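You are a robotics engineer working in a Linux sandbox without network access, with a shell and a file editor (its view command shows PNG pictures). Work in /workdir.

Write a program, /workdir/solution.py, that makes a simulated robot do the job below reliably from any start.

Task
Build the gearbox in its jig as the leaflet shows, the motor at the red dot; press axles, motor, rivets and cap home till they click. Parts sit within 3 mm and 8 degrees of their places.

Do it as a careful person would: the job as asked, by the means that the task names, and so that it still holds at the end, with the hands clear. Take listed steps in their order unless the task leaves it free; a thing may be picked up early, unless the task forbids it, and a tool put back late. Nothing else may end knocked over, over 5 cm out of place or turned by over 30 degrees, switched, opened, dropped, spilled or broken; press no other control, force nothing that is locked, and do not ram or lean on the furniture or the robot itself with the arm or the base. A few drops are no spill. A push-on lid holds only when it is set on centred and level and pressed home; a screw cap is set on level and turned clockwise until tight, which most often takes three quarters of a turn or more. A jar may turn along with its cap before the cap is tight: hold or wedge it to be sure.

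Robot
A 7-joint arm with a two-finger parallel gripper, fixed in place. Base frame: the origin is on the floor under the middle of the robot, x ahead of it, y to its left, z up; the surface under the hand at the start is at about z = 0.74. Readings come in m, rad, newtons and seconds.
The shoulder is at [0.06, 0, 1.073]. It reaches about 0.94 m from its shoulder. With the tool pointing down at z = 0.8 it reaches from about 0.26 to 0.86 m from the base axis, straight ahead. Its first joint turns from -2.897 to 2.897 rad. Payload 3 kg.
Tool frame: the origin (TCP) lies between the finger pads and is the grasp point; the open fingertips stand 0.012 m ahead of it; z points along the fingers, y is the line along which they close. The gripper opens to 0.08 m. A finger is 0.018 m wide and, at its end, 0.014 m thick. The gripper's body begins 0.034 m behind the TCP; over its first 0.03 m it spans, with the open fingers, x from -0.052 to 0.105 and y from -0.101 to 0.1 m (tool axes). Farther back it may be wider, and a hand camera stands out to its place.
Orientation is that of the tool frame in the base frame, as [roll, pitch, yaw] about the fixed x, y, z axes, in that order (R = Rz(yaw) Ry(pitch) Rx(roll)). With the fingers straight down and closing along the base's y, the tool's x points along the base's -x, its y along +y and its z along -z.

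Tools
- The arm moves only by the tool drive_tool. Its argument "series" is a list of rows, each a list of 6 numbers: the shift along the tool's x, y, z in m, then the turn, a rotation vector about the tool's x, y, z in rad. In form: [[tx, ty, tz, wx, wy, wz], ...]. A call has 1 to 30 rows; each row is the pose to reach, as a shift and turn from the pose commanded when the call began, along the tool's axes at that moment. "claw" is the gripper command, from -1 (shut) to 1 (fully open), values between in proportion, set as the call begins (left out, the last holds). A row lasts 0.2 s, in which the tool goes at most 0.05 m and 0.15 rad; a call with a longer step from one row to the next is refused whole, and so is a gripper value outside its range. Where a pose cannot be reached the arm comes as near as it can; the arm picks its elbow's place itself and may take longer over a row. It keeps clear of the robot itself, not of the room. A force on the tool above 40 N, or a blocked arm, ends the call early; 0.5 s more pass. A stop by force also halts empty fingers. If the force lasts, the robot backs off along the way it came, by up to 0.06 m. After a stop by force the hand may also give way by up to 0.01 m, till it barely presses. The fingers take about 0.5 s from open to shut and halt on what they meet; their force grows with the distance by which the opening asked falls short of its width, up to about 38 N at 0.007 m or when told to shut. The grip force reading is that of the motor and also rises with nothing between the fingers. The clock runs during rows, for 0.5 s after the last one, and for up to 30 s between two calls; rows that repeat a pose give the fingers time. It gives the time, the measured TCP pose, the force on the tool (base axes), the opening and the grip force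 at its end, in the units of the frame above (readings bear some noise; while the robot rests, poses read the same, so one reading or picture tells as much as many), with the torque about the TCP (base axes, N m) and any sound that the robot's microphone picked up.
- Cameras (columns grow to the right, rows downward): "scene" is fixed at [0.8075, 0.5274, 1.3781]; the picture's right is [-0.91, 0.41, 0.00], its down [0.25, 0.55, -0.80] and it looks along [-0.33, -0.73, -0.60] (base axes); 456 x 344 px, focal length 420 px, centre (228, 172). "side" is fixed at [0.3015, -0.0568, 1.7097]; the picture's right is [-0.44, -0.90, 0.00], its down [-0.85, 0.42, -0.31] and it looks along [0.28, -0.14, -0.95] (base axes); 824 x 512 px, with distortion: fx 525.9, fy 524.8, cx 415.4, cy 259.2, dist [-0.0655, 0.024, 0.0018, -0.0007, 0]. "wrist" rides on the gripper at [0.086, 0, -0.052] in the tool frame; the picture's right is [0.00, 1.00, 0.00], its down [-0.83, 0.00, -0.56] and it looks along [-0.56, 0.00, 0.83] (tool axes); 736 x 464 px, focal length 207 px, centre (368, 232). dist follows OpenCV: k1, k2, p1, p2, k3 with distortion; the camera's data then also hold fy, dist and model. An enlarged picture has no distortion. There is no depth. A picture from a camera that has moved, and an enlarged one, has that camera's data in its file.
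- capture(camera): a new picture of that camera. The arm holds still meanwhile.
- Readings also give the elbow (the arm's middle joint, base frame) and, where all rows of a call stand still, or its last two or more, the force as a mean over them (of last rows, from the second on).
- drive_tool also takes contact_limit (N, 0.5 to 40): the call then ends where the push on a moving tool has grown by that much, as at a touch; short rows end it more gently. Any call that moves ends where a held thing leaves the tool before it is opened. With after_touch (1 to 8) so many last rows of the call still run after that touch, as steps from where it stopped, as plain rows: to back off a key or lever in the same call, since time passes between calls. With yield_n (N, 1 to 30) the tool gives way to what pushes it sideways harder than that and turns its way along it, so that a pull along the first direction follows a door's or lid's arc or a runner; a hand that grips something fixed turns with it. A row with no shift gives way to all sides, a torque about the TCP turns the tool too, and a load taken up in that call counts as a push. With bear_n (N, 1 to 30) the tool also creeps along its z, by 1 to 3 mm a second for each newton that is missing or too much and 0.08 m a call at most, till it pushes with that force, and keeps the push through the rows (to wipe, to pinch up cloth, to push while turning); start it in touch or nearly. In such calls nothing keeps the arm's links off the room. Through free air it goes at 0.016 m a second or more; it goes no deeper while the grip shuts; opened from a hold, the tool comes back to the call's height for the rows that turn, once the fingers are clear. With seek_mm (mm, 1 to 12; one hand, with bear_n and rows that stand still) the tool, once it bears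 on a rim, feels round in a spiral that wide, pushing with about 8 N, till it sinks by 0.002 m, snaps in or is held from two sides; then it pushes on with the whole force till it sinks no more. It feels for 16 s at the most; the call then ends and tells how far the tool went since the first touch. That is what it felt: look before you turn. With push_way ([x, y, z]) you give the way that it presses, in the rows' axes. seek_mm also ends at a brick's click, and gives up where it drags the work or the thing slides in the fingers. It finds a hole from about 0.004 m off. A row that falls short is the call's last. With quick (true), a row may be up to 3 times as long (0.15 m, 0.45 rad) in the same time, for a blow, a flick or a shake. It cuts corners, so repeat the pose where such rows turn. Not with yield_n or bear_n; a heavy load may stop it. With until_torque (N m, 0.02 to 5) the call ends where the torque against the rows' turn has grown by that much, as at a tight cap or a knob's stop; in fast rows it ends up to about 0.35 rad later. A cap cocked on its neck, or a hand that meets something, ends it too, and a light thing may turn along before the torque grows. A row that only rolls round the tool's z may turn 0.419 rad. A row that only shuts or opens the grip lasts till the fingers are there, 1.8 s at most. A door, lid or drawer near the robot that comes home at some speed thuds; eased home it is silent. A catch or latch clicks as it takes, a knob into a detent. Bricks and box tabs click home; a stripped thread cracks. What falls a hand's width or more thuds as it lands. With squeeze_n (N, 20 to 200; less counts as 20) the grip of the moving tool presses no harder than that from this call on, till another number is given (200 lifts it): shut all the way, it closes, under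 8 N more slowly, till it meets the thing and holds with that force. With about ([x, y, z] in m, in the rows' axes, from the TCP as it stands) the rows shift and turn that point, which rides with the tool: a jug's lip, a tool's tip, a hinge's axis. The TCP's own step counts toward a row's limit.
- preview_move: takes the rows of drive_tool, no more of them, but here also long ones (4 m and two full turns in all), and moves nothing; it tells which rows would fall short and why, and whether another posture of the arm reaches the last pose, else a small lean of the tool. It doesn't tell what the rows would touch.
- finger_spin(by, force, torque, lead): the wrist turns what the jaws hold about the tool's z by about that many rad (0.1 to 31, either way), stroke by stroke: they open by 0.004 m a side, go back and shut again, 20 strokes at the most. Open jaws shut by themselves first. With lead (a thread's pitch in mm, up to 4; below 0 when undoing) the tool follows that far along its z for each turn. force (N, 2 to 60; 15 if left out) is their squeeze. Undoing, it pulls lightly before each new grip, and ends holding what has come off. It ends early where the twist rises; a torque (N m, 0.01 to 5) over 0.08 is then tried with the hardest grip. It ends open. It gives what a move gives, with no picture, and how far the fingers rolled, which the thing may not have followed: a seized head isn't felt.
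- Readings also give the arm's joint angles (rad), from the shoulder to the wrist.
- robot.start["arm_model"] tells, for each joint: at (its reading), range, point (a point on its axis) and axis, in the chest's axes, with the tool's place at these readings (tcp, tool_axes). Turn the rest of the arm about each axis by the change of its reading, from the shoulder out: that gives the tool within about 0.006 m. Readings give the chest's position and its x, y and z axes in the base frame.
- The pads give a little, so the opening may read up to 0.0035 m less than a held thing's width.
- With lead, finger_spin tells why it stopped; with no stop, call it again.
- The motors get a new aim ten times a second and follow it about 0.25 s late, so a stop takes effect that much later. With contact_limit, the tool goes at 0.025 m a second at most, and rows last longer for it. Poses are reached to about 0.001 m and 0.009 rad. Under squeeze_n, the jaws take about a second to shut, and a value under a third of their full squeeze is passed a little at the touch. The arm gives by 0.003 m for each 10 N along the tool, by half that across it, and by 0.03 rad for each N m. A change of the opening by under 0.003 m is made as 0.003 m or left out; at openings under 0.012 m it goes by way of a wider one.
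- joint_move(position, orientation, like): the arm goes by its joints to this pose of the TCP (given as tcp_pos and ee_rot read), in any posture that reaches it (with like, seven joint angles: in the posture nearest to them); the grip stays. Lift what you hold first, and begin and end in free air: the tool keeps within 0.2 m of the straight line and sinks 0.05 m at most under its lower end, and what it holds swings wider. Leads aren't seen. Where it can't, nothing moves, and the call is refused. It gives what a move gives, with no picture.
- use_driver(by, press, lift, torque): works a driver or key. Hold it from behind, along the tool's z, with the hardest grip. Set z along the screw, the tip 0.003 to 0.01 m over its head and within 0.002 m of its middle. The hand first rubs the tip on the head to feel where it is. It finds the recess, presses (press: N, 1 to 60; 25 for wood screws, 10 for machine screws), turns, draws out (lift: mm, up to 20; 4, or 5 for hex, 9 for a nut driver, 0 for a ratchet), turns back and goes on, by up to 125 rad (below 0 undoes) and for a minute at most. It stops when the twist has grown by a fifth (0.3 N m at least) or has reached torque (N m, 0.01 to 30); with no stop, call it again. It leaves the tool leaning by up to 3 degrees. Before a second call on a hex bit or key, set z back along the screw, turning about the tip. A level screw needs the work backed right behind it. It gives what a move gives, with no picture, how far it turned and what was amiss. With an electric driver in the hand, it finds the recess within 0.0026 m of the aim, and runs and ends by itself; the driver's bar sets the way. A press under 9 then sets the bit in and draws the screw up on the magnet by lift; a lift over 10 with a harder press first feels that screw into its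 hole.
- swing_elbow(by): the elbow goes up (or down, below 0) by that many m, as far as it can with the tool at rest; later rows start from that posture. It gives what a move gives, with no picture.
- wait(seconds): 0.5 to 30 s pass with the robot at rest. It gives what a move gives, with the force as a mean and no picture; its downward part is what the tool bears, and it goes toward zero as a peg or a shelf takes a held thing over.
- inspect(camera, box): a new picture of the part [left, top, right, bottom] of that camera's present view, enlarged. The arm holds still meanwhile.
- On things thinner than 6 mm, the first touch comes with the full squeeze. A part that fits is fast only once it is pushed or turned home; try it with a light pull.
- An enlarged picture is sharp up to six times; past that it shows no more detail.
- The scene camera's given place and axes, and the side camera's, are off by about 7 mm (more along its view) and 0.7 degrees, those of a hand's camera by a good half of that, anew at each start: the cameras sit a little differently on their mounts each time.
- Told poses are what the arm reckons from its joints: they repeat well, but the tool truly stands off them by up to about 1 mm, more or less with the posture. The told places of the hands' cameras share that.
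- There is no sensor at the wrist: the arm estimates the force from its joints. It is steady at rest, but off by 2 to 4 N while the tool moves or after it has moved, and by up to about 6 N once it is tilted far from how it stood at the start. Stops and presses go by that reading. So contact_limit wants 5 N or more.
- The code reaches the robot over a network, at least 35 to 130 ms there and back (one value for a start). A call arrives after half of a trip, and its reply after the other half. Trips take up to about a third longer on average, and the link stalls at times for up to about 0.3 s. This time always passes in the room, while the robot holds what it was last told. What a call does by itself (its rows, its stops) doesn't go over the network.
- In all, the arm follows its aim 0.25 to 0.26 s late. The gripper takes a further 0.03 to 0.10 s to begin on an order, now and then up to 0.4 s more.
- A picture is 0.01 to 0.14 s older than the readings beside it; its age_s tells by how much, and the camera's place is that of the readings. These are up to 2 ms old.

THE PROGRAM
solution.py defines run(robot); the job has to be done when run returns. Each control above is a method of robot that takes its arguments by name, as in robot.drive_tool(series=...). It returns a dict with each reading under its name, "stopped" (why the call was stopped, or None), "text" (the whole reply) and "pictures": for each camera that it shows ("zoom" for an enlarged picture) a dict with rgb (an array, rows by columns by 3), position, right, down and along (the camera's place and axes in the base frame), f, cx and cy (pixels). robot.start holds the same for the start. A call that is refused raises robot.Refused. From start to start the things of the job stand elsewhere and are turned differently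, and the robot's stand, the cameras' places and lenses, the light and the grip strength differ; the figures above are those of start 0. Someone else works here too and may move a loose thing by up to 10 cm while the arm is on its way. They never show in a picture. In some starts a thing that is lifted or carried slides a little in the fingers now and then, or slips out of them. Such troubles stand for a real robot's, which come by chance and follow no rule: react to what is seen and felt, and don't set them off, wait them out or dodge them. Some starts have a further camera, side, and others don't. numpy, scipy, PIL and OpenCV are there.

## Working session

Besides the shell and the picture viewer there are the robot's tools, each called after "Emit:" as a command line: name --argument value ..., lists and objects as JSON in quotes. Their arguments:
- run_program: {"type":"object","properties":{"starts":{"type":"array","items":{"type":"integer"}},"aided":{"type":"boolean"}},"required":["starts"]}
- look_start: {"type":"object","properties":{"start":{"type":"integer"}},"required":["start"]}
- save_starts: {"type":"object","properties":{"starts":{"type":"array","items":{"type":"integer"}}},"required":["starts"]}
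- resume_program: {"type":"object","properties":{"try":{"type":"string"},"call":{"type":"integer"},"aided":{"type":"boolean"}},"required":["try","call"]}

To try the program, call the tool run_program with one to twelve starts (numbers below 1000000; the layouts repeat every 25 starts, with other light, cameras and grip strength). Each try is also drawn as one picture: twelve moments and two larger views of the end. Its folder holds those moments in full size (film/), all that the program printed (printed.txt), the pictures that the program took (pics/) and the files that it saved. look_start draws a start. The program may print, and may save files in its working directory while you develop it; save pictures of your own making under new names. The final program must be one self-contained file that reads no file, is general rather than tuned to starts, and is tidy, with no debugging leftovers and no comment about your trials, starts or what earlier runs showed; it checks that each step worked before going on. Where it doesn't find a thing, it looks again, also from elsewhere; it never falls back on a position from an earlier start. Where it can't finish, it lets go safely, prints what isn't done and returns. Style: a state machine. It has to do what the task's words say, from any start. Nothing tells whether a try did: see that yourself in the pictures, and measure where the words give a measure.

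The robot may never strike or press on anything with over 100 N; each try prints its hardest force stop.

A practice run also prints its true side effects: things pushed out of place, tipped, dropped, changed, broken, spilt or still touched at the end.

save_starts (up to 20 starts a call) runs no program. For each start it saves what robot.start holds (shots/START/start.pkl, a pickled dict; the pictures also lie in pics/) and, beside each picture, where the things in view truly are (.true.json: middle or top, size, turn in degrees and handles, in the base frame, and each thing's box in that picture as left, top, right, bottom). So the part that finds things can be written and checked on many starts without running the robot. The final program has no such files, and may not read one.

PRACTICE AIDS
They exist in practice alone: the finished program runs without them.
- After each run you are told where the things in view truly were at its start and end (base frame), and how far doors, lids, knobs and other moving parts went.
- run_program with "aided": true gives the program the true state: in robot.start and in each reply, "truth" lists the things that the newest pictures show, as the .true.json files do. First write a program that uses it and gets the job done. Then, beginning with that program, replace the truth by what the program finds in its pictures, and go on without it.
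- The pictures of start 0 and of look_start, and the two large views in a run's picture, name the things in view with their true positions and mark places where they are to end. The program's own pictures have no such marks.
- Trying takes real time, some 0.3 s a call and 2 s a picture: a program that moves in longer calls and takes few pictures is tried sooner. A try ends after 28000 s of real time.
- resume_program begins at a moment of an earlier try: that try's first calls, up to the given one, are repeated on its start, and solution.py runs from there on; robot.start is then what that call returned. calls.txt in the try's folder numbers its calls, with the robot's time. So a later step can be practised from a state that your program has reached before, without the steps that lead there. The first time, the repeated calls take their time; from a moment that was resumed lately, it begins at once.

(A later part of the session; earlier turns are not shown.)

```bash
cd /workdir; cat src/h_find.py; cat build.py; ls dev; cat dev/harness.py 2>/dev/null
```

```text
# ---------------------------------------------------------------- finding large things

TABLE = 0.74
FIELD = (-560, 360), (-520, 260)        # the part of the bench that is searched, in mm from the board


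def grid(T, xs, ys, cell, z=0.0):
    """Points over a rectangle that is given in mm in the frame T."""
    x, y = np.meshgrid(np.arange(*xs, cell), np.arange(*ys, cell))
    return apply(T, np.dstack([x, y, 0 * x + z]) * MM)


def shares(views, masks, points):
    """In what share of the views that show them the points lie in the masks."""
    total, count = 0.0, 0.01
    for view, mask in zip(views, masks):
        pixels = view.project(points)
        shown = view.holds(pixels)
        total, count = total + shown * sample(mask.astype(np.float32), pixels), count + shown
    return (total / count).astype(np.float32)


def best_rectangle(inside, around, halves, cell, step):
    """Where a rectangle best fills one map and is framed by another: score, row and column, angle."""
    reach = int((math.hypot(*halves) + 30) / cell)
    x, y = np.meshgrid(*[np.arange(-reach, reach + 1) * cell] * 2)
    best = (-np.inf,)
    for angle in np.arange(0, 180, step) * DEG:
        outside = np.maximum(np.abs(x * math.cos(angle) + y * math.sin(angle)) - halves[0],
                             np.abs(y * math.cos(angle) - x * math.sin(angle)) - halves[1])
        score = sum(cv2.filter2D(values, -1, (kernel / kernel.sum()).astype(np.float32), borderType=cv2.BORDER_CONSTANT)
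                    for values, kernel in ((inside, outside < 0), (around, (outside > 0) & (outside < 20))))
        best = max(best, (float(score.max()), np.unravel_index(score.argmax(), score.shape), angle))
    return best


def spot_board(views, frame, xs, ys, cell, step):
    """The beige board on its green mat, with its y pointing away from the robot: a score up to 2 and a pose."""
    points = grid(frame, xs, ys, cell, 4)
    colours = [chroma(view.rgb) for view in views]
    beige = shares(views, [(r > -0.03) & (r < 0.3) & (b > -0.5) & (b < -0.12) & (v > 60) for r, b, v in colours], points)
    mat = shares(views, [(r < -0.45) & (b > -0.35) & (b < 0.15) for r, b, _ in colours], points)
    score, index, angle = best_rectangle(1.2 * beige, 0.8 * (mat - beige), (155, 85), cell, step)
    x, y, _ = points[index]
    angle += heading(frame)
    return score, flat_pose(x, y, TABLE, angle + math.pi * (np.cross(direction(angle), (x, y, 0))[2] < 0))


def spot_slab(kind, views, board, others):
    """The jig, the case or the plate: the share of its edges that were met, and its pose."""
    level, rise = {JIG: (8, 0), CASE: (8, 0), PLATE: (12, 9)}[kind]
    points = grid(board, *FIELD, 3, level)
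    inside = shares(views, [evidence(view, kind.shape.colours[0], others) > 0 for view in views], points)
    _, index, angle = best_rectangle(inside, -inside, kind.shape.corners.max(0)[:2] / MM, 3, 4)
    fits = []
    for turn in (0, math.pi):
        T = flat_pose(*points[index][:2], board[2, 3] + rise * MM, heading(board) + angle + turn)
        T, _ = fit_pose(views, kind, T, (6, 6, 6, 0.01, 0.01, 5), (4, 2.5, 1.5))
        lean = 0.01 if kind is JIG else 3
        T, met = fit_pose(views, kind, T, (2, 2, 2, lean, lean, 2), (1.5, 1, 0.6, 0.4))
        dot = shares(views, [view.mask("red") for view in views], at(T, *RED_DOT)[None, None]).item() if kind is JIG else 0
        fits.append((met + dot, met, T))
    return max(fits, key=lambda fit: fit[0])[1:]


class Clutter:
    """How high everything stands that is not of the kit: the wall, the leaflet, jars and other jigs."""
    CELL = 4

    def __init__(self, views, board, things, least):
        """What is narrower than least (mm) and not known is left out: it may be a part."""
        self.board = board
        points = grid(board, *FIELD, self.CELL)
        y = apply(inv(board), points)[..., 1] / MM
        blocks = [block for thing in things for block in thing.blocks]
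        mats = [cv2.medianBlur(view.mask("mat"), 3) for view in views]
        ground = [mat + view.covered(blocks, 4) > 0 for mat, view in zip(mats, views)]
        blocked = cv2.morphologyEx(np.uint8(shares(views, ground, points) < 0.15), cv2.MORPH_OPEN, disc(2))
        blocked *= cv2.dilate(cv2.morphologyEx(blocked, cv2.MORPH_OPEN, disc(least / self.CELL / 2)), disc(6))
        heights = blocked * 120.0
        for z in range(114, 0, -6):
            heights[(blocked > 0) & (shares(views, ground, points + EZ * z * MM) > 0.15)] = z
        broad = cv2.dilate(cv2.morphologyEx(blocked, cv2.MORPH_OPEN, disc(11)), disc(6)) * blocked
        leaning = np.cumsum(broad * (y > -100), axis=0) * self.CELL / math.tan(LEAFLET_LEAN)
        heights = np.where(broad, np.where(y > 85, np.minimum(leaning + 4, 400), 20), heights)
        outline = np.zeros_like(blocked)
        fill_hull(outline, np.argwhere(cv2.erode(np.uint8(shares(views, mats, points) > 0.6), disc(2)))[:, ::-1])
        nearest = ndimage.distance_transform_edt(1 - outline, return_distances=False, return_indices=True)
        rows, columns = np.indices(outline.shape) - nearest
        heights[(blocked > 0) & (columns > np.maximum(0.5 * np.abs(rows), 1)) & (broad > 0)] = 400
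        self.heights = (heights * MM).astype(np.float32)

    def cells(self, points):
        return (apply(inv(self.board), points)[..., :2] / MM - (FIELD[0][0], FIELD[1][0])) / self.CELL

    def at(self, points):
        cells = self.cells(points).astype(np.float32)
        return cv2.remap(self.heights, cells[..., 0], cells[..., 1], cv2.INTER_NEAREST, borderMode=cv2.BORDER_REPLICATE)

    def mark(self, view):
        """Tells a view which of its pixels show clutter, where no part is to be looked for."""
        pixels = np.dstack(np.meshgrid(*[np.arange(1.5, size, 4) for size in view.size]))
        hit = sum(self.at(view.on_level(pixels, self.board[2, 3] + z)) > z for z in np.arange(0, 50, 8) * MM)
        view.aside = cv2.resize(cv2.dilate(np.uint8(hit), disc(2)), view.size, interpolation=cv2.INTER_NEAREST) > 0
        return view


# ---------------------------------------------------------------- finding small parts

PATCH = 96


def evidence(view, colours, others, centre=None):
    """1 where a view shows the colours and -1 where not; 0 where other things explain either."""
    alike, before = [], []
    for thing in others:
        for block, shown in zip(thing.blocks, thing.kind.shape.colours):
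            if set(shown) & set(colours):
                alike.append(block)
            if centre is not None and block[:, 2].max() > centre[2] - 3 * MM and \
                    np.linalg.norm((block - view.eye)[:, :2], axis=1).min() < distance(centre[:2], view.eye[:2]):
                before.append(block)
    hand = [apply(T, block) for shape, T in view.hand if shape is FINGER for block in shape.blocks]
    mask = view.mask(*colours)
    return mask * ~(view.covered(alike + hand, 2) | view.aside) - (1 - mask) * ~view.covered(before + hand)


class Patch:
    """A small square of a view round a place, in which poses of a part are scored by its colours and edges."""

    def __init__(self, view, kind, centre, reach, others):
        self.view, self.kind, self.centre = view, kind, centre
        self.cell = (2 * (kind.radius + reach) + 6 * MM) / PATCH
        self.scale = (centre - view.eye) @ view.pose[:3, 2] / (view.f * self.cell)
        self.origin = view.project(centre) - PATCH / 2 / self.scale
        self.paints = sorted(set(kind.shape.colours) - {MIRROR}) + [MIRROR]
        layers = []
        for colours in self.paints[:-1]:
            shown = self.cut(evidence(view, colours, others, centre))
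            layers += [shown, np.maximum(shown, 0)]
        level = np.log(self.cut(view.light, cv2.BORDER_REPLICATE) + 0.004)
        dx, dy = (cv2.Sobel(level, -1, *order) / 8 for order in ((1, 0), (0, 1)))
        power = (dx ** 2 + dy ** 2).sum(2)
        weight = 1 / (power + 0.002 + 4 * np.percentile(power, 30))
        layers += [cv2.GaussianBlur(part.sum(2) * weight, (0, 0), 0.8) for part in (dx ** 2 - dy ** 2, 2 * dx * dy)]
        self.layers = np.array(layers, np.float32)
        self.spectra = fft.rfft2(self.layers)

    def cut(self, image, border=cv2.BORDER_CONSTANT):
        if self.scale < 0.7:
            image = cv2.blur(image, (2 * int(0.5 / self.scale) + 1,) * 2)
        warp = np.column_stack([np.eye(2), -self.origin]) * self.scale
        return cv2.warpAffine(image, warp, (PATCH, PATCH), borderMode=border)

    def pixels(self, points):
        return (self.view.project(points) - self.origin) * self.scale

    def kernels(self, T):
        shape = self.kind.shape
        drawn = np.zeros((PATCH, PATCH), np.uint8)
        blocks = [(apply(T, block), colours) for block, colours in zip(shape.blocks, shape.colours)]
        for block, colours in sorted(blocks, key=lambda b: -distance(b[0].mean(0), self.view.eye)):
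            fill_hull(drawn, self.pixels(block), 1 + self.paints.index(colours))
        weights = np.array([(drawn == i).sum() for i in range(1, len(self.paints))]) ** 0.5
        kernels = []
        for i, weight in enumerate(weights):
            inside = (drawn == i + 1).astype(np.uint8)
            rim = (cv2.dilate(inside, disc(3 * MM / self.cell)) - inside) * (drawn != len(self.paints))
            share = weight / max(weights.sum(), 1)
            kernels += [inside * share / max(inside.sum(), 1), rim * -0.8 * share / max(rim.sum(), 1)]
        _, pixels, normals = seen_edges(self.view, shape, T, hand=False)
        cells = np.round((pixels - self.origin) * self.scale).astype(int).clip(0, PATCH - 1) @ (1, PATCH)
        for part in (normals[:, 0] ** 2 - normals[:, 1] ** 2, 2 * normals[:, 0] * normals[:, 1]):
            kernels.append(np.bincount(cells, part, PATCH ** 2).reshape(PATCH, PATCH) / (len(cells) + 1))
        return np.array(kernels, np.float32)

    def colour_score(self, T):
        return float((self.kernels(T) * self.layers)[:-2].sum())

    def shifts(self, points):
        """For places of the part's middle, the indices into what scores() gives."""
        return np.round(self.pixels(points) - PATCH / 2).astype(int) % PATCH @ (1, PATCH)

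    def scores(self, T):
        return fft.irfft2((self.spectra * fft.rfft2(self.kernels(T)).conj()).sum(0), (PATCH, PATCH)).ravel()


def attitudes(kind, leaning):
    """Turns in which a part may rest, each with a penalty for being unusual."""
    for tilt in np.arange(0, 91 if kind.flips or kind.shelf and not leaning else 181, 22.5 if leaning else 90):
        count = max(round((24 if tilt == 90 else 16) * math.sin(tilt * DEG)), 1 if kind.round else 12)
        rolls = (0, 60, 120) if leaning and not kind.round and 0 < tilt < 180 else (0,)
        for turn, roll in itertools.product(np.arange(count) * 2 * math.pi / count, rolls):
            if turn < math.pi or not (kind.flips and tilt == 90):
                yield rot(EZ * turn) @ rot(EY * tilt * DEG) @ rot(EZ * roll * DEG), 0.04 * ((tilt % 90 != 0) + (roll != 0) + (tilt > 100))


def about_middle(kind, middle, R):
    return pose(middle - R[:, 2] * kind.height / 2 * MM, R)


def identify(kind, centre, views, others, floor, expected=None, close=True):
    """How a small part rests near a place: a score up to 1, and its pose."""
    reach = (12 if close else 8) * MM + 0.4 * kind.radius
    others = [thing for thing in others if thing.kind.length or thing.kind is BOARD or thing.kind is JIG
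              or distance(thing.middle, centre) < 0.1]
    patches = [Patch(view, kind, centre, reach, others) for view in views]
    steps = np.arange(-reach, reach, patches[0].cell * 1.5)
    places = centre + np.stack(np.meshgrid(steps, steps, steps), -1).reshape(-1, 3)
    places = places[np.linalg.norm(places - centre, axis=1) < reach]
    shifts = [patch.shifts(places) for patch in patches]
    guesses = []
    for R, penalty in attitudes(kind, close):
        T = about_middle(kind, centre, R)
        score = sum(patch.scores(T)[index] for patch, index in zip(patches, shifts)) / len(patches) - penalty
        score -= places[:, 2] < centre[2] + floor - apply(T, kind.shape.corners)[:, 2].min() - 3 * MM
        guesses.append((score.max(), about_middle(kind, places[score.argmax()], R)))
    guesses.sort(key=lambda guess: -guess[0])
    if not close:
        return guesses[0][0] / 1.6, guesses[0][1]
    starts = [] if expected is None else [expected]
    for _, T in guesses:
        if len(starts) < 5 and all(angle_between(T[:3, 2], other[:3, 2]) > 25 * DEG or other is expected for other in starts):
            starts.append(T)
    solids = [thing.solid for thing in others]

    def fitted(T, lean, bonus=0.0):
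        T, met = fit_pose(views, kind, T, (2, 2, 2, lean, lean, 12), (1.2, 0.8, 0.5, 0.35, 0.25), solids)
        return 0.6 * met + 0.4 * np.mean([patch.colour_score(T) for patch in patches]) + bonus, T

    best = max((fitted(T, 12) for T in starts), key=lambda fit: fit[0])
    plumb = settled(kind, best[1], 15)
    return max(best, fitted(plumb, 0.01, 0.02), key=lambda fit: fit[0]) if abs(plumb[2, 2]) > 0.9999 else best


def likely_places(kind, views, board, others, levels, count):
    """The places where the views agree best on a part's colours."""
    colours = kind.shape.colours[0]
    masks = [evidence(view, colours, others) > 0 for view in views]
    size = {AXLE: 1.5, GEAR: 12, OUTPUT: 12}.get(kind, 0.3 * min(kind.width, kind.height))
    maps = []
    for z in levels:
        share = shares(views, masks, grid(board, *FIELD, 1.5, z))
        score = cv2.GaussianBlur(share ** 2, (0, 0), size / 1.5) - 0.8 * cv2.GaussianBlur(share, (0, 0), kind.radius / MM)
        if kind is MOTOR:
            brass = shares(views, [evidence(view, kind.shape.colours[-1], others) > 0 for view in views], grid(board, *FIELD, 1.5, z))
            score = np.maximum(score, cv2.GaussianBlur(brass ** 2, (0, 0), 1.5) - cv2.GaussianBlur(brass, (0, 0), 8))
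        maps.append(score)
    best, level = np.max(maps, 0), np.argmax(maps, 0)
    for _ in range(count):
        row, column = np.unravel_index(best.argmax(), best.shape)
        if best[row, column] < 0.08:
            return
        yield at(board, FIELD[0][0] + 1.5 * column, FIELD[1][0] + 1.5 * row, levels[level[row, column]])
        cv2.circle(best, (int(column), int(row)), round(kind.radius / MM / 1.5) + 1, 0, -1)


def nearest_views(views, point, count):
    shown = [view for view in views if view.holds(view.project(point), 15)]
    return sorted(shown, key=lambda view: distance(view.eye, point))[:count]


def find_parts(kind, count, views, board, others, levels, doubted):
    """Up to so many parts of a small kind, from views of the whole field; doubted places count for less."""
    found = []
    for place in likely_places(kind, views, board, others, levels, 2 * count + 5):
        near = nearest_views(views, place, 3)
        if near:
            score, T = identify(kind, place, near, others, board[2, 3], close=False)
            part = Thing(kind, T)
            doubts = (len(near) < 2) + sum(distance(part.middle, other) < kind.radius + 4 * MM for other in doubted)
            covered = any(other.kind.width and other.hides(part.middle[None], part.middle + EZ)[0] for other in others)
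            if score > 0.15 and not covered:
                found.append((score * 0.55 ** doubts, part))
    chosen = []
    for _, part in sorted(found, key=lambda entry: -entry[0]):
        if all(distance(part.middle, other.middle) > 1.1 * kind.radius for other in chosen):
            chosen.append(part)
    return chosen[:count]
"""build.py            -> dev/sol.py only (src + harness)
build.py dev [NAME=value ...] -> also solution.py with the harness ; build.py final -> solution.py without it"""
import glob,sys,re
src=''.join(open(f).read() for f in sorted(glob.glob('/workdir/src/*.py')))
har=open('/workdir/dev/harness.py').read()
open('/workdir/dev/sol.py','w').write(src+har)
if len(sys.argv)>1:
    for a in sys.argv[2:]:
        k,v=a.split('=',1); har=re.sub(rf'^{k} = .*$',f'{k} = {v if v.isdigit() else repr(v)}',har,flags=re.M)
    open('/workdir/solution.py','w').write(src+(har if sys.argv[1]=='dev' else ''))
__pycache__
dims.py
dl.py
e1.py
e2.py
ed.py
exp.py
fix0.pkl
fix100.pkl
fv.py
harness.py
mt.py
off.py
pv.py
rp.py
sol.py
t10.py
t11.py
t12.py
t13.py
t14.py
t15.py
t16.py
t2.py
t20.py
t21.py
t3.py
t4.py
t5.py
t6.py
t7.py
t8.py
t9.py
t_ik.py
t_motor.py
tr.sh
truth.py
v1.py
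x1.py
x2.py


# ---- development harness (not part of the final program)
import pickle, time, os, sys, traceback, io
np.set_printoptions(precision=2, suppress=True, linewidth=170)
_G = globals()
def _named():
    d = {}
    for k, v in list(_G.items()):
        if isinstance(v, (Kind, Shape, Step)) or isinstance(v, type) and v.__module__ == __name__: d[k] = v
        if k in ('SLEEVES', 'STEPS'):
            for i, x in enumerate(v): d[f'{k}{i}'] = x
    return d
def snap_dump(job, path):
    ids = {id(v): k for k, v in _named().items()}; ids[id(job.robot)] = 'robot'
    class P(pickle.Pickler):
        def persistent_id(self, o): return ids.get(id(o))
    lens = job.eyes.lens; rgb = lens.rgb; lens.rgb = None; rd = job.arm.reading; job.arm.reading = {k: v for k, v in rd.items() if k != 'pictures'}
    with open(path, 'wb') as f: P(f).dump(job)
    lens.rgb = rgb; job.arm.reading = rd
def snap_load(path, robot):
    d = _named(); d['robot'] = robot
    class U(pickle.Unpickler):
        def persistent_load(self, k): return d[k]
    return U(open(path, 'rb')).load()
class Recorder:
    def __init__(s, robot, n=0): s._r, s.start, s.Refused, s.n, s.log, s.t = robot, robot.start, robot.Refused, n, {}, 0
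    def __getattr__(s, name):
        def call(**kw):
            r = getattr(s._r, name)(**kw); s.n += 1; s.t = r.get('time', s.t)
            keep = dict(r)
            if r.get('pictures'): keep['pictures'] = {c: {k: v for k, v in p.items() if k != 'rgb'} for c, p in r['pictures'].items()}
            s.log[s.n] = (name, kw, keep)
            if name == 'drive_tool' and (r.get('stopped') or r.get('heard') or 'bear_n' in kw or r['force'][2] > 6):
                LOG(f"    #{s.n} {[f'{k}={v}' for k, v in kw.items() if k not in ('series', 'push_way')]} {str(r.get('stopped') or '')[:40][11:]} {r.get('heard') or ''} p={np.array(r['tcp_pos'])*1000} F={np.round(r['force'])} {r.get('the tool went since the first touch') or ''}")
            return r
        return call
_LOG = []
def LOG(*a): _LOG.append(' '.join(map(str, a)))
def describe(job):
    p = job.part
    if not p or not job.bench: return ''
    s = f"{p.kind.name} b={apply(inv(job.bench.board.pose), p.middle) / MM} t{tilt_of(p.pose) / DEG:.0f}"
    if len(job.bench.built) < len(STEPS) and p.kind is job.step.kind:
        o = job.offset_from_seat()
        if o[0] < 10: s += f" seat{np.array(o)}"
    return s
_fit_pose, _identify = fit_pose, identify
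_quiet = [0]
def fit_pose(views, kind, T, *a, **k):
    R, met = _fit_pose(views, kind, T, *a, **k)
    if not _quiet[0]: LOG(f"    fit {kind.name} met={met:.2f} d={(at(R, z=kind.height/2) - at(T, z=kind.height/2)) / MM} r={rotvec(R @ inv(T)) / DEG}")
    return R, met
def identify(kind, centre, *a, **k):
    _quiet[0] += 1; s, T = _identify(kind, centre, *a, **k); _quiet[0] -= 1
    if k.get('close', True): LOG(f"    identify {kind.name} score={s:.2f} d={(at(T, z=kind.height/2) - centre) / MM} tilt={tilt_of(T) / DEG:.0f}")
    return s, T
_register = Bench.register
def register(self, views, part):
    C, met = _register(self, views, part); c = self.jig.pose[:3, 3]
    LOG(f"    register met={met:.2f} d={(apply(C, c) - c) / MM} r={heading(C) / DEG:.2f}"); return C, met
Bench.register = register
def traced(job, state, robot, save=True):
    if save: snap_dump(job, f'snaps/{robot.n:04d}_{state.name}.pkl')
    t = time.process_time(); n = robot.n; at_ = len(_LOG)
    nxt = job.enter(state)
    extra = ''
    if state is State.PLAN and job.move:
        m = job.move; put = m.spot @ inv(m.part) @ m.tool; c = inv(m.tool) @ m.part
        extra = f" goal={m.goal.name} cost={m.cost:.1f} w={m.width:.1f} rough={m.rough} tilt {angle_between(m.tool[:3, 2], -EZ) / DEG:.0f}->{angle_between(put[:3, 2], -EZ) / DEG:.0f} lift={(m.spot[2, 3] - m.goal.seat[2, 3]) / MM:.1f} mid={at(c, z=job.part.kind.height / 2) / MM}"
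    if state is State.PICK: extra = f" gap={job.arm.gap / MM:.1f}"
    if state in (State.SURVEY, State.SEARCH) and job.bench:
        extra = ' ' + '; '.join(f"{p.kind.name}{np.round(apply(inv(job.bench.board.pose), p.middle) / MM).astype(int)}" for p in job.bench.loose) + f" fix={job.eyes.fix[:3, 3] / MM}{rotvec(job.eyes.fix) / DEG}"
    _LOG.insert(at_, f"[{n}] {state.name}->{nxt.name} {describe(job)}{extra} q3={job.arm.reading['joint angles'][2]:.2f} cpu={time.process_time() - t:.1f} t={robot.t:.0f}")
    return nxt
RESUME = None
STOP_AFTER = 99
def run(robot):
    os.makedirs('snaps', exist_ok=True); t0 = time.process_time(); counts = Counter()
    if RESUME:
        robot = Recorder(robot, int(os.path.basename(RESUME)[:4])); job = snap_load(RESUME, robot); state = State[os.path.basename(RESUME)[5:-4]]
    else:
        pickle.dump(robot.start, open('start.pkl', 'wb')); robot = Recorder(robot); job = Job(robot); state = State.SURVEY
    try:
        while state is not State.DONE:
            counts[state.name] += 1
            state = traced(job, state, robot)
            open('trace.txt', 'w').write('\n'.join(_LOG) + '\n')
            if job.bench and len(job.bench.built) >= STOP_AFTER and state is State.CHOOSE: state = State.FINISH
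    except Exception:
        LOG(traceback.format_exc()); print(traceback.format_exc()[-500:])
    open('trace.txt', 'w').write('\n'.join(_LOG) + '\n'); pickle.dump(robot.log, open('log.pkl', 'wb'))
    print('built', len(job.bench.built) if job.bench else 0, 'cpu', round(time.process_time() - t0), {k: counts[k] for k in ('SEARCH', 'LOCATE', 'PICK', 'PRESS')})
```

View /workdir/start0/pics/000_side.png

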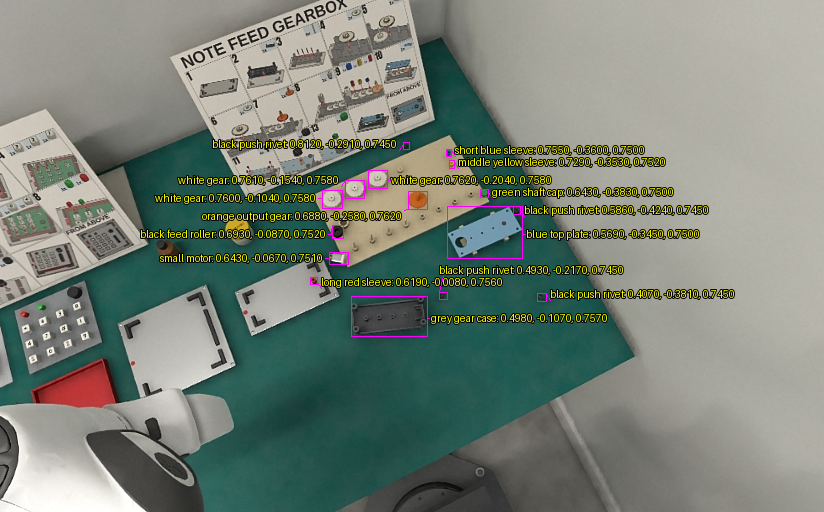

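```bash
cd /workdir; ls runs; cat dev/rp.py dev/fv.py dev/pv.py dev/tr.sh dev/exp.py dev/dims.py; W=150 dev/tr.sh 017_start0 | head -150
```

```text
003_start0
004_start0
005_start0
006_start0
007_start0
008_start0
009_start17
010_start17
011_start17
012_start0
013_start0
014_start100
014_start101
014_start102
014_start110
015_start0
016_start0
017_start0
018_start0
019_start0
"offline replay: job,state,robot = at_call('015_start0', n) loads the last snapshot at or before call n"
from mt import *
import sol,glob,os,time,truth
from sol import _LOG,snap_load,traced
class Replay:
    class Refused(Exception): pass
    def __init__(s,d,n):
        s.d,s.n,s.t=d,n,0; s.log=pickle.load(open(d+'/log.pkl','rb'))
        ks=[k for k in sorted(s.log) if s.log[k][0]=='inspect']; fs=sorted(glob.glob(d+'/pics/*_zoom.png'),key=lambda f:int(os.path.basename(f).split('_')[0])); s.files=dict(zip(ks[::-1],fs[::-1])) if len(fs)>len(ks) else dict(zip(ks,fs))
        if os.path.exists(d+'/start.pkl'): s.start=pickle.load(open(d+'/start.pkl','rb'))
    def reply(s,n):
        name,kw,r=s.log[n]; r=dict(r)
        if r.get('pictures'): r['pictures']={c:{**p,'rgb':cv2.imread(s.files[n])[:,:,::-1].copy()} for c,p in r['pictures'].items()}
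        return name,r
    def __getattr__(s,name):
        def call(**kw):
            while True:
                s.n+=1; nm,r=s.reply(s.n)
                if nm==name: s.t=r.get('time',s.t); return r
                if name=='drive_tool':
                    s.n-=1; return s.reply(max(k for k in s.log if k<=s.n and s.log[k][0]==name))[1]
        return call
def folder(run): return sorted(glob.glob(f'/workdir/runs/*{run}'))[-1]
def at_call(run,n,state=None):
    d=folder(run); fs=[f for f in sorted(glob.glob(d+'/snaps/*.pkl'),key=os.path.getmtime) if int(os.path.basename(f)[:4])<=n and (not state or state in f)]
    f=fs[-1]; robot=Replay(d,int(os.path.basename(f)[:4])); job=snap_load(f,robot)
    return job,State[os.path.basename(f)[5:-4]],robot
def view_at(job,robot,n):
    "the picture of call n with the job's calibration"
    job.arm.reading=robot.reply(max(k for k in robot.log if k<=n and robot.log[k][0]=='drive_tool'))[1]
    v=job.eyes.adopt(View(robot.reply(n)[1]['pictures']['zoom']))
    return job.bench.clutter.mark(v) if job.bench else v
def pics_after(robot,n,count): return [k for k in sorted(robot.log) if k>n and robot.log[k][0]=='inspect'][:count]
def show_log():
    print('\n'.join(_LOG)); _LOG.clear()
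"fv.py run call[:STATE]...: replays that state offline and draws every fit"
from rp import *
ims=[]; base=sol.fit_pose
def hook(views,kind,T,spread,widths,others=()):
    R,met=base(views,kind,T,spread,widths,others)
    if not sol._quiet[0]: rec.append((views,kind,R,met,others))
    return R,met
sol.fit_pose=hook; ib=sol.identify
def hook2(kind,centre,views,others,*a,**k):
    s,T=ib(kind,centre,views,others,*a,**k); rec.append((views,kind,T,s,[o.solid for o in others])); return s,T
sol.identify=hook2
def draw(v,kind,T,met,others,label):
    g=min(3.5,200/np.percentile(v.rgb,96)); im=np.uint8(np.clip(v.rgb[:,:,::-1]*g,0,255)).copy()
    p,px,n=seen_edges(v,kind.shape,T,others)
    for u in px: cv2.circle(im,(int(round(u[0]*16)),int(round(u[1]*16))),12,(255,0,255),-1,cv2.LINE_AA,4)
    cv2.putText(im,f'{label} {kind.name} {met:.2f}',(5,25),0,0.8,(0,255,255),2); return im
if __name__=='__main__':
    for a in sys.argv[2:]:
        n,_,s=a.partition(':'); rec=[]; job,st,robot=at_call(sys.argv[1],int(n),s or None)
        try: traced(job,st,robot,False)
        except Exception as e: print('stopped',repr(e))
        show_log()
        for views,kind,T,met,others in rec:
            for v in views: ims.append(draw(v,kind,T,met,others,a))
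    tile(ims,3 if len(ims)>4 or len(ims)==3 else 2,w=int(os.environ.get('PW',620)))
"pv.py run call...: the pictures of these calls (or the next picture after), brightened"
from rp import *
d=folder(sys.argv[1]); R=Replay(d,0); ims=[]
for n in map(int,sys.argv[2:]):
    k=min(k for k in R.files if k>=n); im=cv2.imread(R.files[k]); g=min(3,190/np.percentile(im,95))
    im=np.uint8(np.clip(im*g,0,255)); cv2.putText(im,str(k),(5,25),0,0.8,(0,255,255),2); ims.append(im)
tile(ims,min(3,len(ims)) if len(ims)!=4 else 2,w=560 if len(ims)>4 else 700)
#!/bin/bash
# tr.sh run [from [to]] : trace between two call numbers
d=$(ls -d /workdir/runs/*$1 | tail -1)
awk -v a=${2:-0} -v b=${3:-99999} '/^\[/{n=substr($1,2)+0} n>=a&&n<=b' $d/trace.txt | grep -v "CHOOSE->LOCATE" | awk '/SEARCH->|SURVEY->/{s=1;print;next} /^\[/{s=0} !s' | sed 's/  */ /g; s/\[ /[/g; s/ \]/]/g; s/ cpu=[0-9.]*//; s/ q3=[-0-9.]*//' | cut -c1-${W:-200}
"exp.py snapshot file : solution.py = program + harness + the experiment(job, arm, robot) in file"
import sys,subprocess
subprocess.run(['python','/workdir/build.py'])
s=open('/workdir/dev/sol.py').read()+open(sys.argv[2]).read()+f'''
def run(robot):
    robot = Recorder(robot, int(os.path.basename({sys.argv[1]!r})[:4])); job = snap_load({sys.argv[1]!r}, robot)
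    try: experiment(job, job.arm, robot)
    except Exception: print(traceback.format_exc()[-700:])
    open('trace.txt', 'w').write('\\n'.join(_LOG) + '\\n'); pickle.dump(robot.log, open('log.pkl', 'wb'))
def P(arm, *a): r = arm.reading; print(*a, np.array(r['tcp_pos']) * 1000, np.array(r['force']), np.array(r['ft_torque']), r.get('heard') or '', str(r['stopped'] or '')[:30])
'''
open('/workdir/solution.py','w').write(s)
from fv import *
from scipy.optimize import minimize
def loc(run,n):
    job,st,robot=at_call(run,n,'LOCATE'); p=job.part; vs=[view_at(job,robot,k) for k in pics_after(robot,robot.n,2)]
    sol._quiet[0]+=1; sc,T=ib(p.kind,p.middle,vs,job.bench.things(p),job.bench.floor,p.pose); sol._quiet[0]-=1
    return job,vs,T
def measure(mk,dims,free,vs,T,spread=(2,2,2,.01,.01,.01),others=(),widths=(0.6,0.4,0.3,0.2,0.15,0.1,0.1)):
    "fit with shapes whose point count is frozen by a fixed sampling"
    d=dict(dims); sp=np.r_[np.array(spread[:3])*MM,np.array(spread[3:])*DEG,np.full(len(free),1.0)]; x=np.zeros(len(sp))
    D=lambda x:{**dims,**{f:dims[f]+x[6+i] for i,f in enumerate(free)}}
    for w in widths:
        S=mk(D(x)); To=nudged(T,x[:6]); G=[]
        for v in vs:
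            pts,px,nr=seen_edges(v,S,To,others); eye=apply(inv(To),v.eye); J=np.zeros((len(pts),len(x)))
            for i in range(6): J[:,i]=((v.project(apply(nudged(T,x[:6]+1e-6*np.eye(6)[i]),pts))-px)*nr).sum(1)/1e-6
            allp=S.edges(eye)[0]; idx=[int(np.argmin(((allp-p)**2).sum(1))) for p in pts]
            for i in range(len(free)):
                for h in (1e-4,-1e-4):
                    a=mk(D(x+h*np.eye(len(x))[6+i])).edges(eye)[0]
                    if len(a)==len(allp): J[:,6+i]=((v.project(apply(To,a[idx]))-px)*nr).sum(1)/h; break
            sg=max(w*v.f*MM/distance(v.eye,To[:3,3]),1.); G.append((J,*edge_peaks(v,px,nr,2.5*sg),np.full(len(pts),sg)))
        J,pk,st,sg=(np.concatenate(g) for g in zip(*G)); step=np.zeros(len(x))
        for _ in range(5):
            lk=st*np.exp(-.5*((pk-(J@step)[:,None])/sg[:,None])**2); W=lk/(lk.sum(1,keepdims=True)+.25)
            step=np.linalg.solve(J.T@(J*(W.sum(1)/sg**2)[:,None])+np.diag(sp**-2.),J.T@((W*pk).sum(1)/sg**2)-x/sp**2)
        x=x+step
    print('met',round(lk.max(1).mean(),2),{f:round(float(D(x)[f]),2) for f in free},end=' ')
    return D(x),nudged(T,x[:6])
[0] SURVEY->CHOOSE axle[-126 -58 22]; axle[-90 -58 23]; axle[-54 -58 22]; axle[-18 -58 22]; case[-126 -207 17]; plate[113 -140 11]; output gear[27 -18
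[22] LOCATE->PLAN red sleeve b=[-223.02 -84.86 16.58] t0 t=47
 identify red sleeve score=0.67 d=[-0.85 0.23 0.07] tilt=0
[26] PLAN->PICK red sleeve b=[-223.02 -84.86 16.58] t0 goal=upright cost=3.1 w=9.0 rough=False tilt 0->0 lift=0.5 mid=[1.5 0. 9.5] t=47
[26] PICK->CARRY red sleeve b=[-223.02 -84.86 16.58] t0 gap=8.8 t=58
 fit red sleeve met=0.55 d=[0.01 0.28 0.08] r=[-0.03 -0.12 0.]
[32] CARRY->INSERT red sleeve b=[-466.29 -244.04 18.17] t0 t=62
[33] INSERT->RELEASE red sleeve b=[-466.29 -244.04 18.17] t0 t=64
[34] RELEASE->CHOOSE red sleeve b=[-465.99 -244.05 8.67] t0 t=67
[36] LOCATE->PLAN case b=[-126.16 -207.24 16.77] t0 t=73
 fit case met=0.82 d=[0.14 -0.14 -0.66] r=[-0.14 -0.44 -0.07]
 fit case met=0.73 d=[-0.2 0.13 0.71] r=[0.17 0.25 0.05]
[40] PLAN->PICK case b=[-126.16 -207.24 16.77] t0 goal=seat cost=0.2 w=54.0 rough=False tilt 0->0 lift=0.0 mid=[-0.99 0. -2.47] t=73
[40] PICK->CARRY case b=[-126.16 -207.24 16.77] t0 gap=53.4 t=90
 fit case met=0.76 d=[-0.13 1.11 0.03] r=[-0.12 -0.17 -0.02]
[46] CARRY->INSERT case b=[-278.63 -82.45 41.21] t0 seat[1.43 16.27 0.11] t=98
 fit jig met=0.83 d=[-1.34 -0.03 0.04] r=[-0.06 -0.16 0.09]
 fit case met=0.69 d=[-0.07 0.67 0.39] r=[-0.02 -0.37 0.04]
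 fit case met=0.69 d=[-0.07 0.68 0.4] r=[-0.02 -0.39 0.03]
[51] INSERT->RELEASE case b=[-278.63 -82.45 41.21] t0 seat[1.43 16.27 0.11] t=101
[52] RELEASE->CHECK case b=[-278.92 -83.51 25.5] t0 seat[0.34 0.56 0.2] t=104
[54] CHECK->CHOOSE case b=[-279.37 -84.09 24.67] t0 t=104
 fit case met=0.79 d=[-0.26 0.38 -0.26] r=[0.13 -0.03 -0.12]
 fit case met=0.79 d=[-0.26 0.39 -0.83] r=[0.14 -0.03 -0.12]
[55] LOCATE->PLAN axle b=[-126.14 -58.21 22.74] t0 t=110
 identify axle score=0.62 d=[-0.21 0.14 0.24] tilt=0
[59] PLAN->PICK axle b=[-126.14 -58.21 22.74] t0 goal=seat cost=0.0 w=3.0 rough=False tilt 0->0 lift=0.0 mid=[0. -0. 17.5] t=110
[59] PICK->CARRY axle b=[-126.14 -58.21 22.74] t0 gap=2.0 t=122
 fit axle met=0.93 d=[0.12 0. -0.] r=[-0.05 0.01 0.]
[65] CARRY->INSERT axle b=[-310.13 -83.44 44.44] t0 seat[1.32 15.96 0.32] t=127
 fit case met=0.74 d=[1.32 0.13 0.33] r=[-0.1 0.22 0.]
 fit axle met=0.85 d=[-0.16 -0.02 0.03] r=[-0.08 0.04 -0.]
 fit axle met=0.86 d=[-0.61 -0.15 0.37] r=[-0.01 -0.31 -0.]
[69] INSERT->PRESS axle b=[-310.13 -83.44 44.44] t0 seat[1.32 15.96 0.32] t=133
 #70 ['contact_limit=7'] row 5: the force on the tool p=[621.7 78.1 791.6] F=[-0. 0. 1.] 
 #73 ['contact_limit=7'] row 2: the force on the tool p=[621.9 78.4 788.1] F=[-1. -0. 2.] 
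[73] PRESS->RELEASE axle b=[-310.13 -83.44 44.44] t0 seat[1.32 15.96 0.32] t=136
 #74 [] p=[621.9 78.3 787.9] F=[-1. -1. 9.] 
 #75 [] snap p=[621.5 78.2 786.6] F=[-1. -1. 15.] 
[76] RELEASE->CHECK axle b=[-309.48 -82.01 28.97] t0 seat[0.28 0.48 0.26] t=139
[78] CHECK->PLAN axle b=[-309.47 -82.28 29.59] t0 seat[0.01 1.1 0.07] t=139
 fit axle met=0.87 d=[0.01 -0.01 1.08] r=[0.08 -0. -0.]
 fit axle met=0.88 d=[0.01 -0.01 0.62] r=[0.06 -0.04 -0.]
[79] PLAN->PICK axle b=[-309.47 -82.28 29.59] t0 seat[0.01 1.1 0.07] goal=home cost=0.0 w=3.0 rough=False tilt 0->0 lift=0.0 mid=[-0. 0. 17.5] t=139
[79] PICK->INSERT axle b=[-309.47 -82.28 29.59] t0 seat[0.01 1.1 0.07] gap=2.0 t=149
 fit axle met=0.85 d=[-0.24 0.02 -0.02] r=[0.06 -0.01 -0.]
[84] INSERT->PRESS axle b=[-309.47 -82.28 29.59] t0 seat[0.01 1.1 0.07] t=150
[85] PRESS->RELEASE axle b=[-309.47 -82.28 29.59] t0 seat[0.01 1.1 0.07] t=158
 #86 [] p=[620.6 78.2 786.7] F=[-2. -0. 12.] 
 #87 [] p=[620.6 78.2 786.6] F=[-3. -1. 21.] 
 #88 [] p=[621.2 78.3 786.1] F=[-1. -0. 26.] 
 #89 [] p=[621.6 78.4 785.] F=[-1. -0. 32.] 
 #90 [] p=[621.7 78.5 784.8] F=[-1. -1. 36.] 
[91] RELEASE->CHECK axle b=[-309.93 -81.94 27.87] t0 seat[0.57 -0.62 0.28] t=160
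[93] CHECK->CHOOSE axle b=[-309.48 -82.29 28.49] t0 t=160
 fit axle met=0.81 d=[-0.04 0.17 0.28] r=[0.08 0. -0.]
[94] LOCATE->PLAN axle b=[-89.99 -58.03 22.52] t0 t=165
 identify axle score=0.63 d=[-0.03 -0.01 0.02] tilt=0
[98] PLAN->PICK axle b=[-89.99 -58.03 22.52] t0 goal=seat cost=0.0 w=3.0 rough=False tilt 0->0 lift=0.0 mid=[-0. -0. 15.5] t=165
[98] PICK->CARRY axle b=[-89.99 -58.03 22.52] t0 gap=2.0 t=178
 fit axle met=0.86 d=[-0.01 0.18 -0.01] r=[-0.04 0. -0.]
[104] CARRY->INSERT axle b=[-285.94 -82.86 48.52] t0 seat[0.34 20.13 0.08] t=184
 fit case met=0.71 d=[0.03 0.71 -0.1] r=[-0.09 0.06 -0.02]
 fit axle met=0.92 d=[0.09 0.11 0.21] r=[-0.2 0.16 -0.]
 fit axle met=0.93 d=[-0.37 -0.36 0.69] r=[0.13 -0.17 0.]
[108] INSERT->PRESS axle b=[-285.94 -82.86 48.52] t0 seat[0.34 20.13 0.08] t=187
[109] PRESS->RELEASE axle b=[-285.94 -82.86 48.52] t0 seat[0.34 20.13 0.08] t=190
 #110 [] p=[621. 54.5 785.] F=[-1. -0. 11.] 
 #111 [] snap p=[621. 54.5 784.1] F=[-1. 0. 17.] 
[112] RELEASE->CHECK axle b=[-286.27 -82.26 28.53] t0 seat[0.37 0.14 0.28] t=194
[114] CHECK->CHOOSE axle b=[-286.2 -82.63 28.39] t0 t=194
 fit axle met=0.94 d=[0.24 -0.22 0.59] r=[0.12 0.14 -0.]
 fit axle met=0.94 d=[0.24 -0.22 0.46] r=[0.13 0.14 -0.]
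[115] LOCATE->PLAN axle b=[-54.28 -58.1 22.73] t0 t=199
 identify axle score=0.61 d=[-0.1 0.28 0.23] tilt=0
[119] PLAN->PICK axle b=[-54.28 -58.1 22.73] t0 goal=seat cost=0.0 w=3.0 rough=False tilt 0->0 lift=0.0 mid=[0. -0. 15.5] t=199
[119] PICK->CARRY axle b=[-54.28 -58.1 22.73] t0 gap=2.0 t=212
 fit axle met=0.91 d=[-0.11 0.22 -0.01] r=[0.03 -0.02 -0.]
[125] CARRY->INSERT axle b=[-262.07 -83.01 52.32] t0 seat[0.49 23.94 0.08] t=217
 fit case met=0.67 d=[0.5 -0.08 -0.03] r=[0.07 -0.06 0.04]
 fit axle met=0.94 d=[0.04 0.07 0.13] r=[-0.14 0.06 -0.]
 fit axle met=0.95 d=[-0.33 -0.31 0.51] r=[0.15 -0.25 0.]
[129] INSERT->PRESS axle b=[-262.07 -83.01 52.32] t0 seat[0.49 23.94 0.08] t=221
[130] PRESS->RELEASE axle b=[-262.07 -83.01 52.32] t0 seat[0.49 23.94 0.08] t=224
 #131 [] p=[621.4 30.9 784.6] F=[-3. -1. 11.] 
 #132 [] snap p=[621.2 30.4 783.5] F=[-3. -2. 17.] 
[133] RELEASE->CHECK axle b=[-261.8 -82.5 28.75] t0 seat[0.31 0.37 0.3] t=228
[135] CHECK->CHOOSE axle b=[-262.11 -82.52 28.38] t0 t=228
 fit axle met=0.95 d=[0.04 -0.04 0.36] r=[0.01 -0.06 -0.]
 fit axle met=0.95 d=[0.04 -0.04 0.] r=[0.03 -0.09 -0.]
[136] LOCATE->PLAN axle b=[-18.08 -57.83 21.97] t0 t=234
 identify axle score=0.63 d=[0.17 0.08 -0.53] tilt=0
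[140] PLAN->PICK axle b=[-18.08 -57.83 21.97] t0 goal=seat cost=0.0 w=3.0 rough=False tilt 0->0 lift=0.0 mid=[0. -0. 17.5] t=234
[140] PICK->CARRY axle b=[-18.08 -57.83 21.97] t0 gap=2.0 t=246
 fit axle met=0.87 d=[0.26 -0.1 0.02] r=[0.05 0. 0.]
[146] CARRY->INSERT axle b=[-238.39 -83.07 57.2] t0 seat[0.92 28.87 0.03] t=251
 fit case met=0.70 d=[0.64 0.57 0.] r=[0.1 -0.09 0.08]
 fit axle met=0.86 d=[-0.12 -0.09 0.29] r=[-0.39 0.33 -0.]
 fit axle met=0.90 d=[-0.62 -0.6 0.8] r=[-0.18 0.06 0.]
[150] INSERT->PRESS axle b=[-238.39 -83.07 57.2] t0 seat[0.92 28.87 0.03] t=255
[151] PRESS->RELEASE axle b=[-238.39 -83.07 57.2] t0 seat[0.92 28.87 0.03] t=259
 #152 [] p=[622.1 7.2 786.2] F=[-2. -0. 12.] 
 #153 [] snap p=[622.1 7.1 785.] F=[-3. -1. 18.] 
 #154 [] p=[622.3 7.1 785.1] F=[-2. 0. 7.] 
[154] RELEASE->CHECK axle b=[-238.32 -82.26 28.28] t0 seat[0.35 -0.04 0.19] t=263
[156] CHECK->CHOOSE axle b=[-238.67 -82.19 28.33] t0 t=263
 fit axle met=0.92 d=[-0.02 0.02 -0.15] r=[-0.12 -0.21 -0.]
[157] LOCATE->PLAN white gear b=[-125.66 54.58 17.86] t0 t=268
 identify white gear score=0.59 d=[-0.84 0.61 -1.26] tilt=0
[161] PLAN->PICK white gear b=[-125.66 54.58 17.86] t0 goal=seat cost=1.0 w=10.5 rough=False tilt 0->0 lift=0.0 mid=[0. -0. 12.05] t=268
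[161] PICK->CARRY white gear b=[-125.66 54.58 17.86] t0 gap=9.9 t=277
 fit white gear met=0.53 d=[-0.36 -0.09 0.09] r=[-0.16 -0.28 -0.]
[167] CARRY->INSERT white gear b=[-310.92 -81.3 58.56] t0 seat[0.55 36.94 0.11] t=284
 fit case met=0.82 d=[-0.64 -0.11 0.04] r=[-0.16 -0.07 -0.13]
 fit white gear met=0.36 d=[-0.02 -0.05 0.41] r=[0.59 0.03 0.01]
 fit white gear met=0.39 d=[-0.34 -2.62 2.21] r=[4.22 4.36 0.01]
[171] INSERT->RELEASE white gear b=[-310.92 -81.3 58.56] t0 seat[0.55 36.94 0.11] t=289
 #172 ['contact_limit=7'] pop p=[621.2 79.1 774.1] F=[-3. -1. 2.] 
[172] RELEASE->CHECK white gear b=[-310.24 -81.91 21.87] t0 seat[0.38 0.26 0.15] t=292
[174] CHECK->CHOOSE white gear b=[-310.56 -81.72 21.61] t0 t=292
 fit white gear met=0.49 d=[0.14 0.27 0.55] r=[1.54 -0.38 0.]
 fit white gear met=0.48 d=[0.14 0.27 0.28] r=[1.66 -0.37 0.]
[175] LOCATE->PLAN white gear b=[-75.47 54.46 18.28] t0 t=299
 identify white gear score=0.60 d=[-0.96 0.24 0.36] tilt=0
[179] PLAN->PICK white gear b=[-75.47 54.46 18.28] t0 goal=seat cost=0.6 w=10.5 rough=False tilt 0->0 lift=0.0 mid=[0. 0. 12.05] t=299
[179] PICK->CARRY white gear b=[-75.47 54.46 18.28] t0 gap=9.9 t=309
 fit white gear met=0.54 d=[-0.16 0.07 -0.06] r=[-0.03 -0.35 0.]
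[185] CARRY->INSERT white gear b=[-286.99 -82.42 59.02] t0 seat[1.12 33.42 0.25] t=314
 fit case met=0.70 d=[0.5 -0.38 -0.06] r=[0.08 0.1 0.07]
 fit white gear met=0.42 d=[0.15 0.3 0.06] r=[-0. -0.12 0.]
 fit white gear met=0.31 d=[1.11 1.37 -2.52] r=[-0.25 -3.98 -0.]
[189] INSERT->RELEASE white gear b=[-286.99 -82.42 59.02] t0 seat[1.12 33.42 0.25] t=319
[190] RELEASE->CHECK white gear b=[-286.09 -81.97 25.98] t0 seat[0.35 0.38 0.13] t=321
[192] CHECK->CHOOSE white gear b=[-286.19 -81.64 25.6] t0 t=321
 fit white gear met=0.44 d=[-0.1 -0.11 -0.04] r=[1.94 -1.95 0.01]
 fit white gear met=0.43 d=[-0.06 -0.05 -0.33] r=[1.6 -1.84 0.]
[193] LOCATE->PLAN white gear b=[-25.8 54.71 17.92] t0 t=327
 identify white gear score=0.60 d=[-0.74 0.37 -1.2] tilt=0
[197] PLAN->PICK white gear b=[-25.8 54.71 17.92] t0 goal=seat cost=0.6 w=10.5 rough=False tilt 0->0 lift=0.0 mid=[-0. 0. 12.05] t=327
[197] PICK->CARRY white gear b=[-25.8 54.71 17.92] t0 gap=9.9 t=337
 fit white gear met=0.53 d=[-0.17 -0.16 0.13] r=[-0.12 -0.36 -0.]
[203] CARRY->INSERT white gear b=[-262. -81.78 58.66] t0 seat[0.36 29.12 0.23] t=342
 fit case met=0.67 d=[-0.08 -0.01 -0.08] r=[-0.04 -0. 0.01]
 fit white gear met=0.40 d=[0.27 0.32 -0.06] r=[-0.41 0.21 -0.]
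 fit white gear met=0.33 d=[1.08 1.29 -2.39] r=[-1.34 -5.49 -0.]
[207] INSERT->RELEASE white gear b=[-262. -81.78 58.66] t0 seat[0.36 29.12 0.23] t=346
[208] RELEASE->CHECK white gear b=[-262.24 -81.97 29.7] t0 seat[0.14 0.16 0.2] t=349
[210] CHECK->CHOOSE white gear b=[-262.18 -82.09 29.54] t0 t=349
 fit white gear met=0.43 d=[-0.01 -0.18 0.15] r=[1.63 -2.34 0.01]
 fit white gear met=0.43 d=[0.02 -0.17 -0.04] r=[1.67 -2.29 0.01]
```

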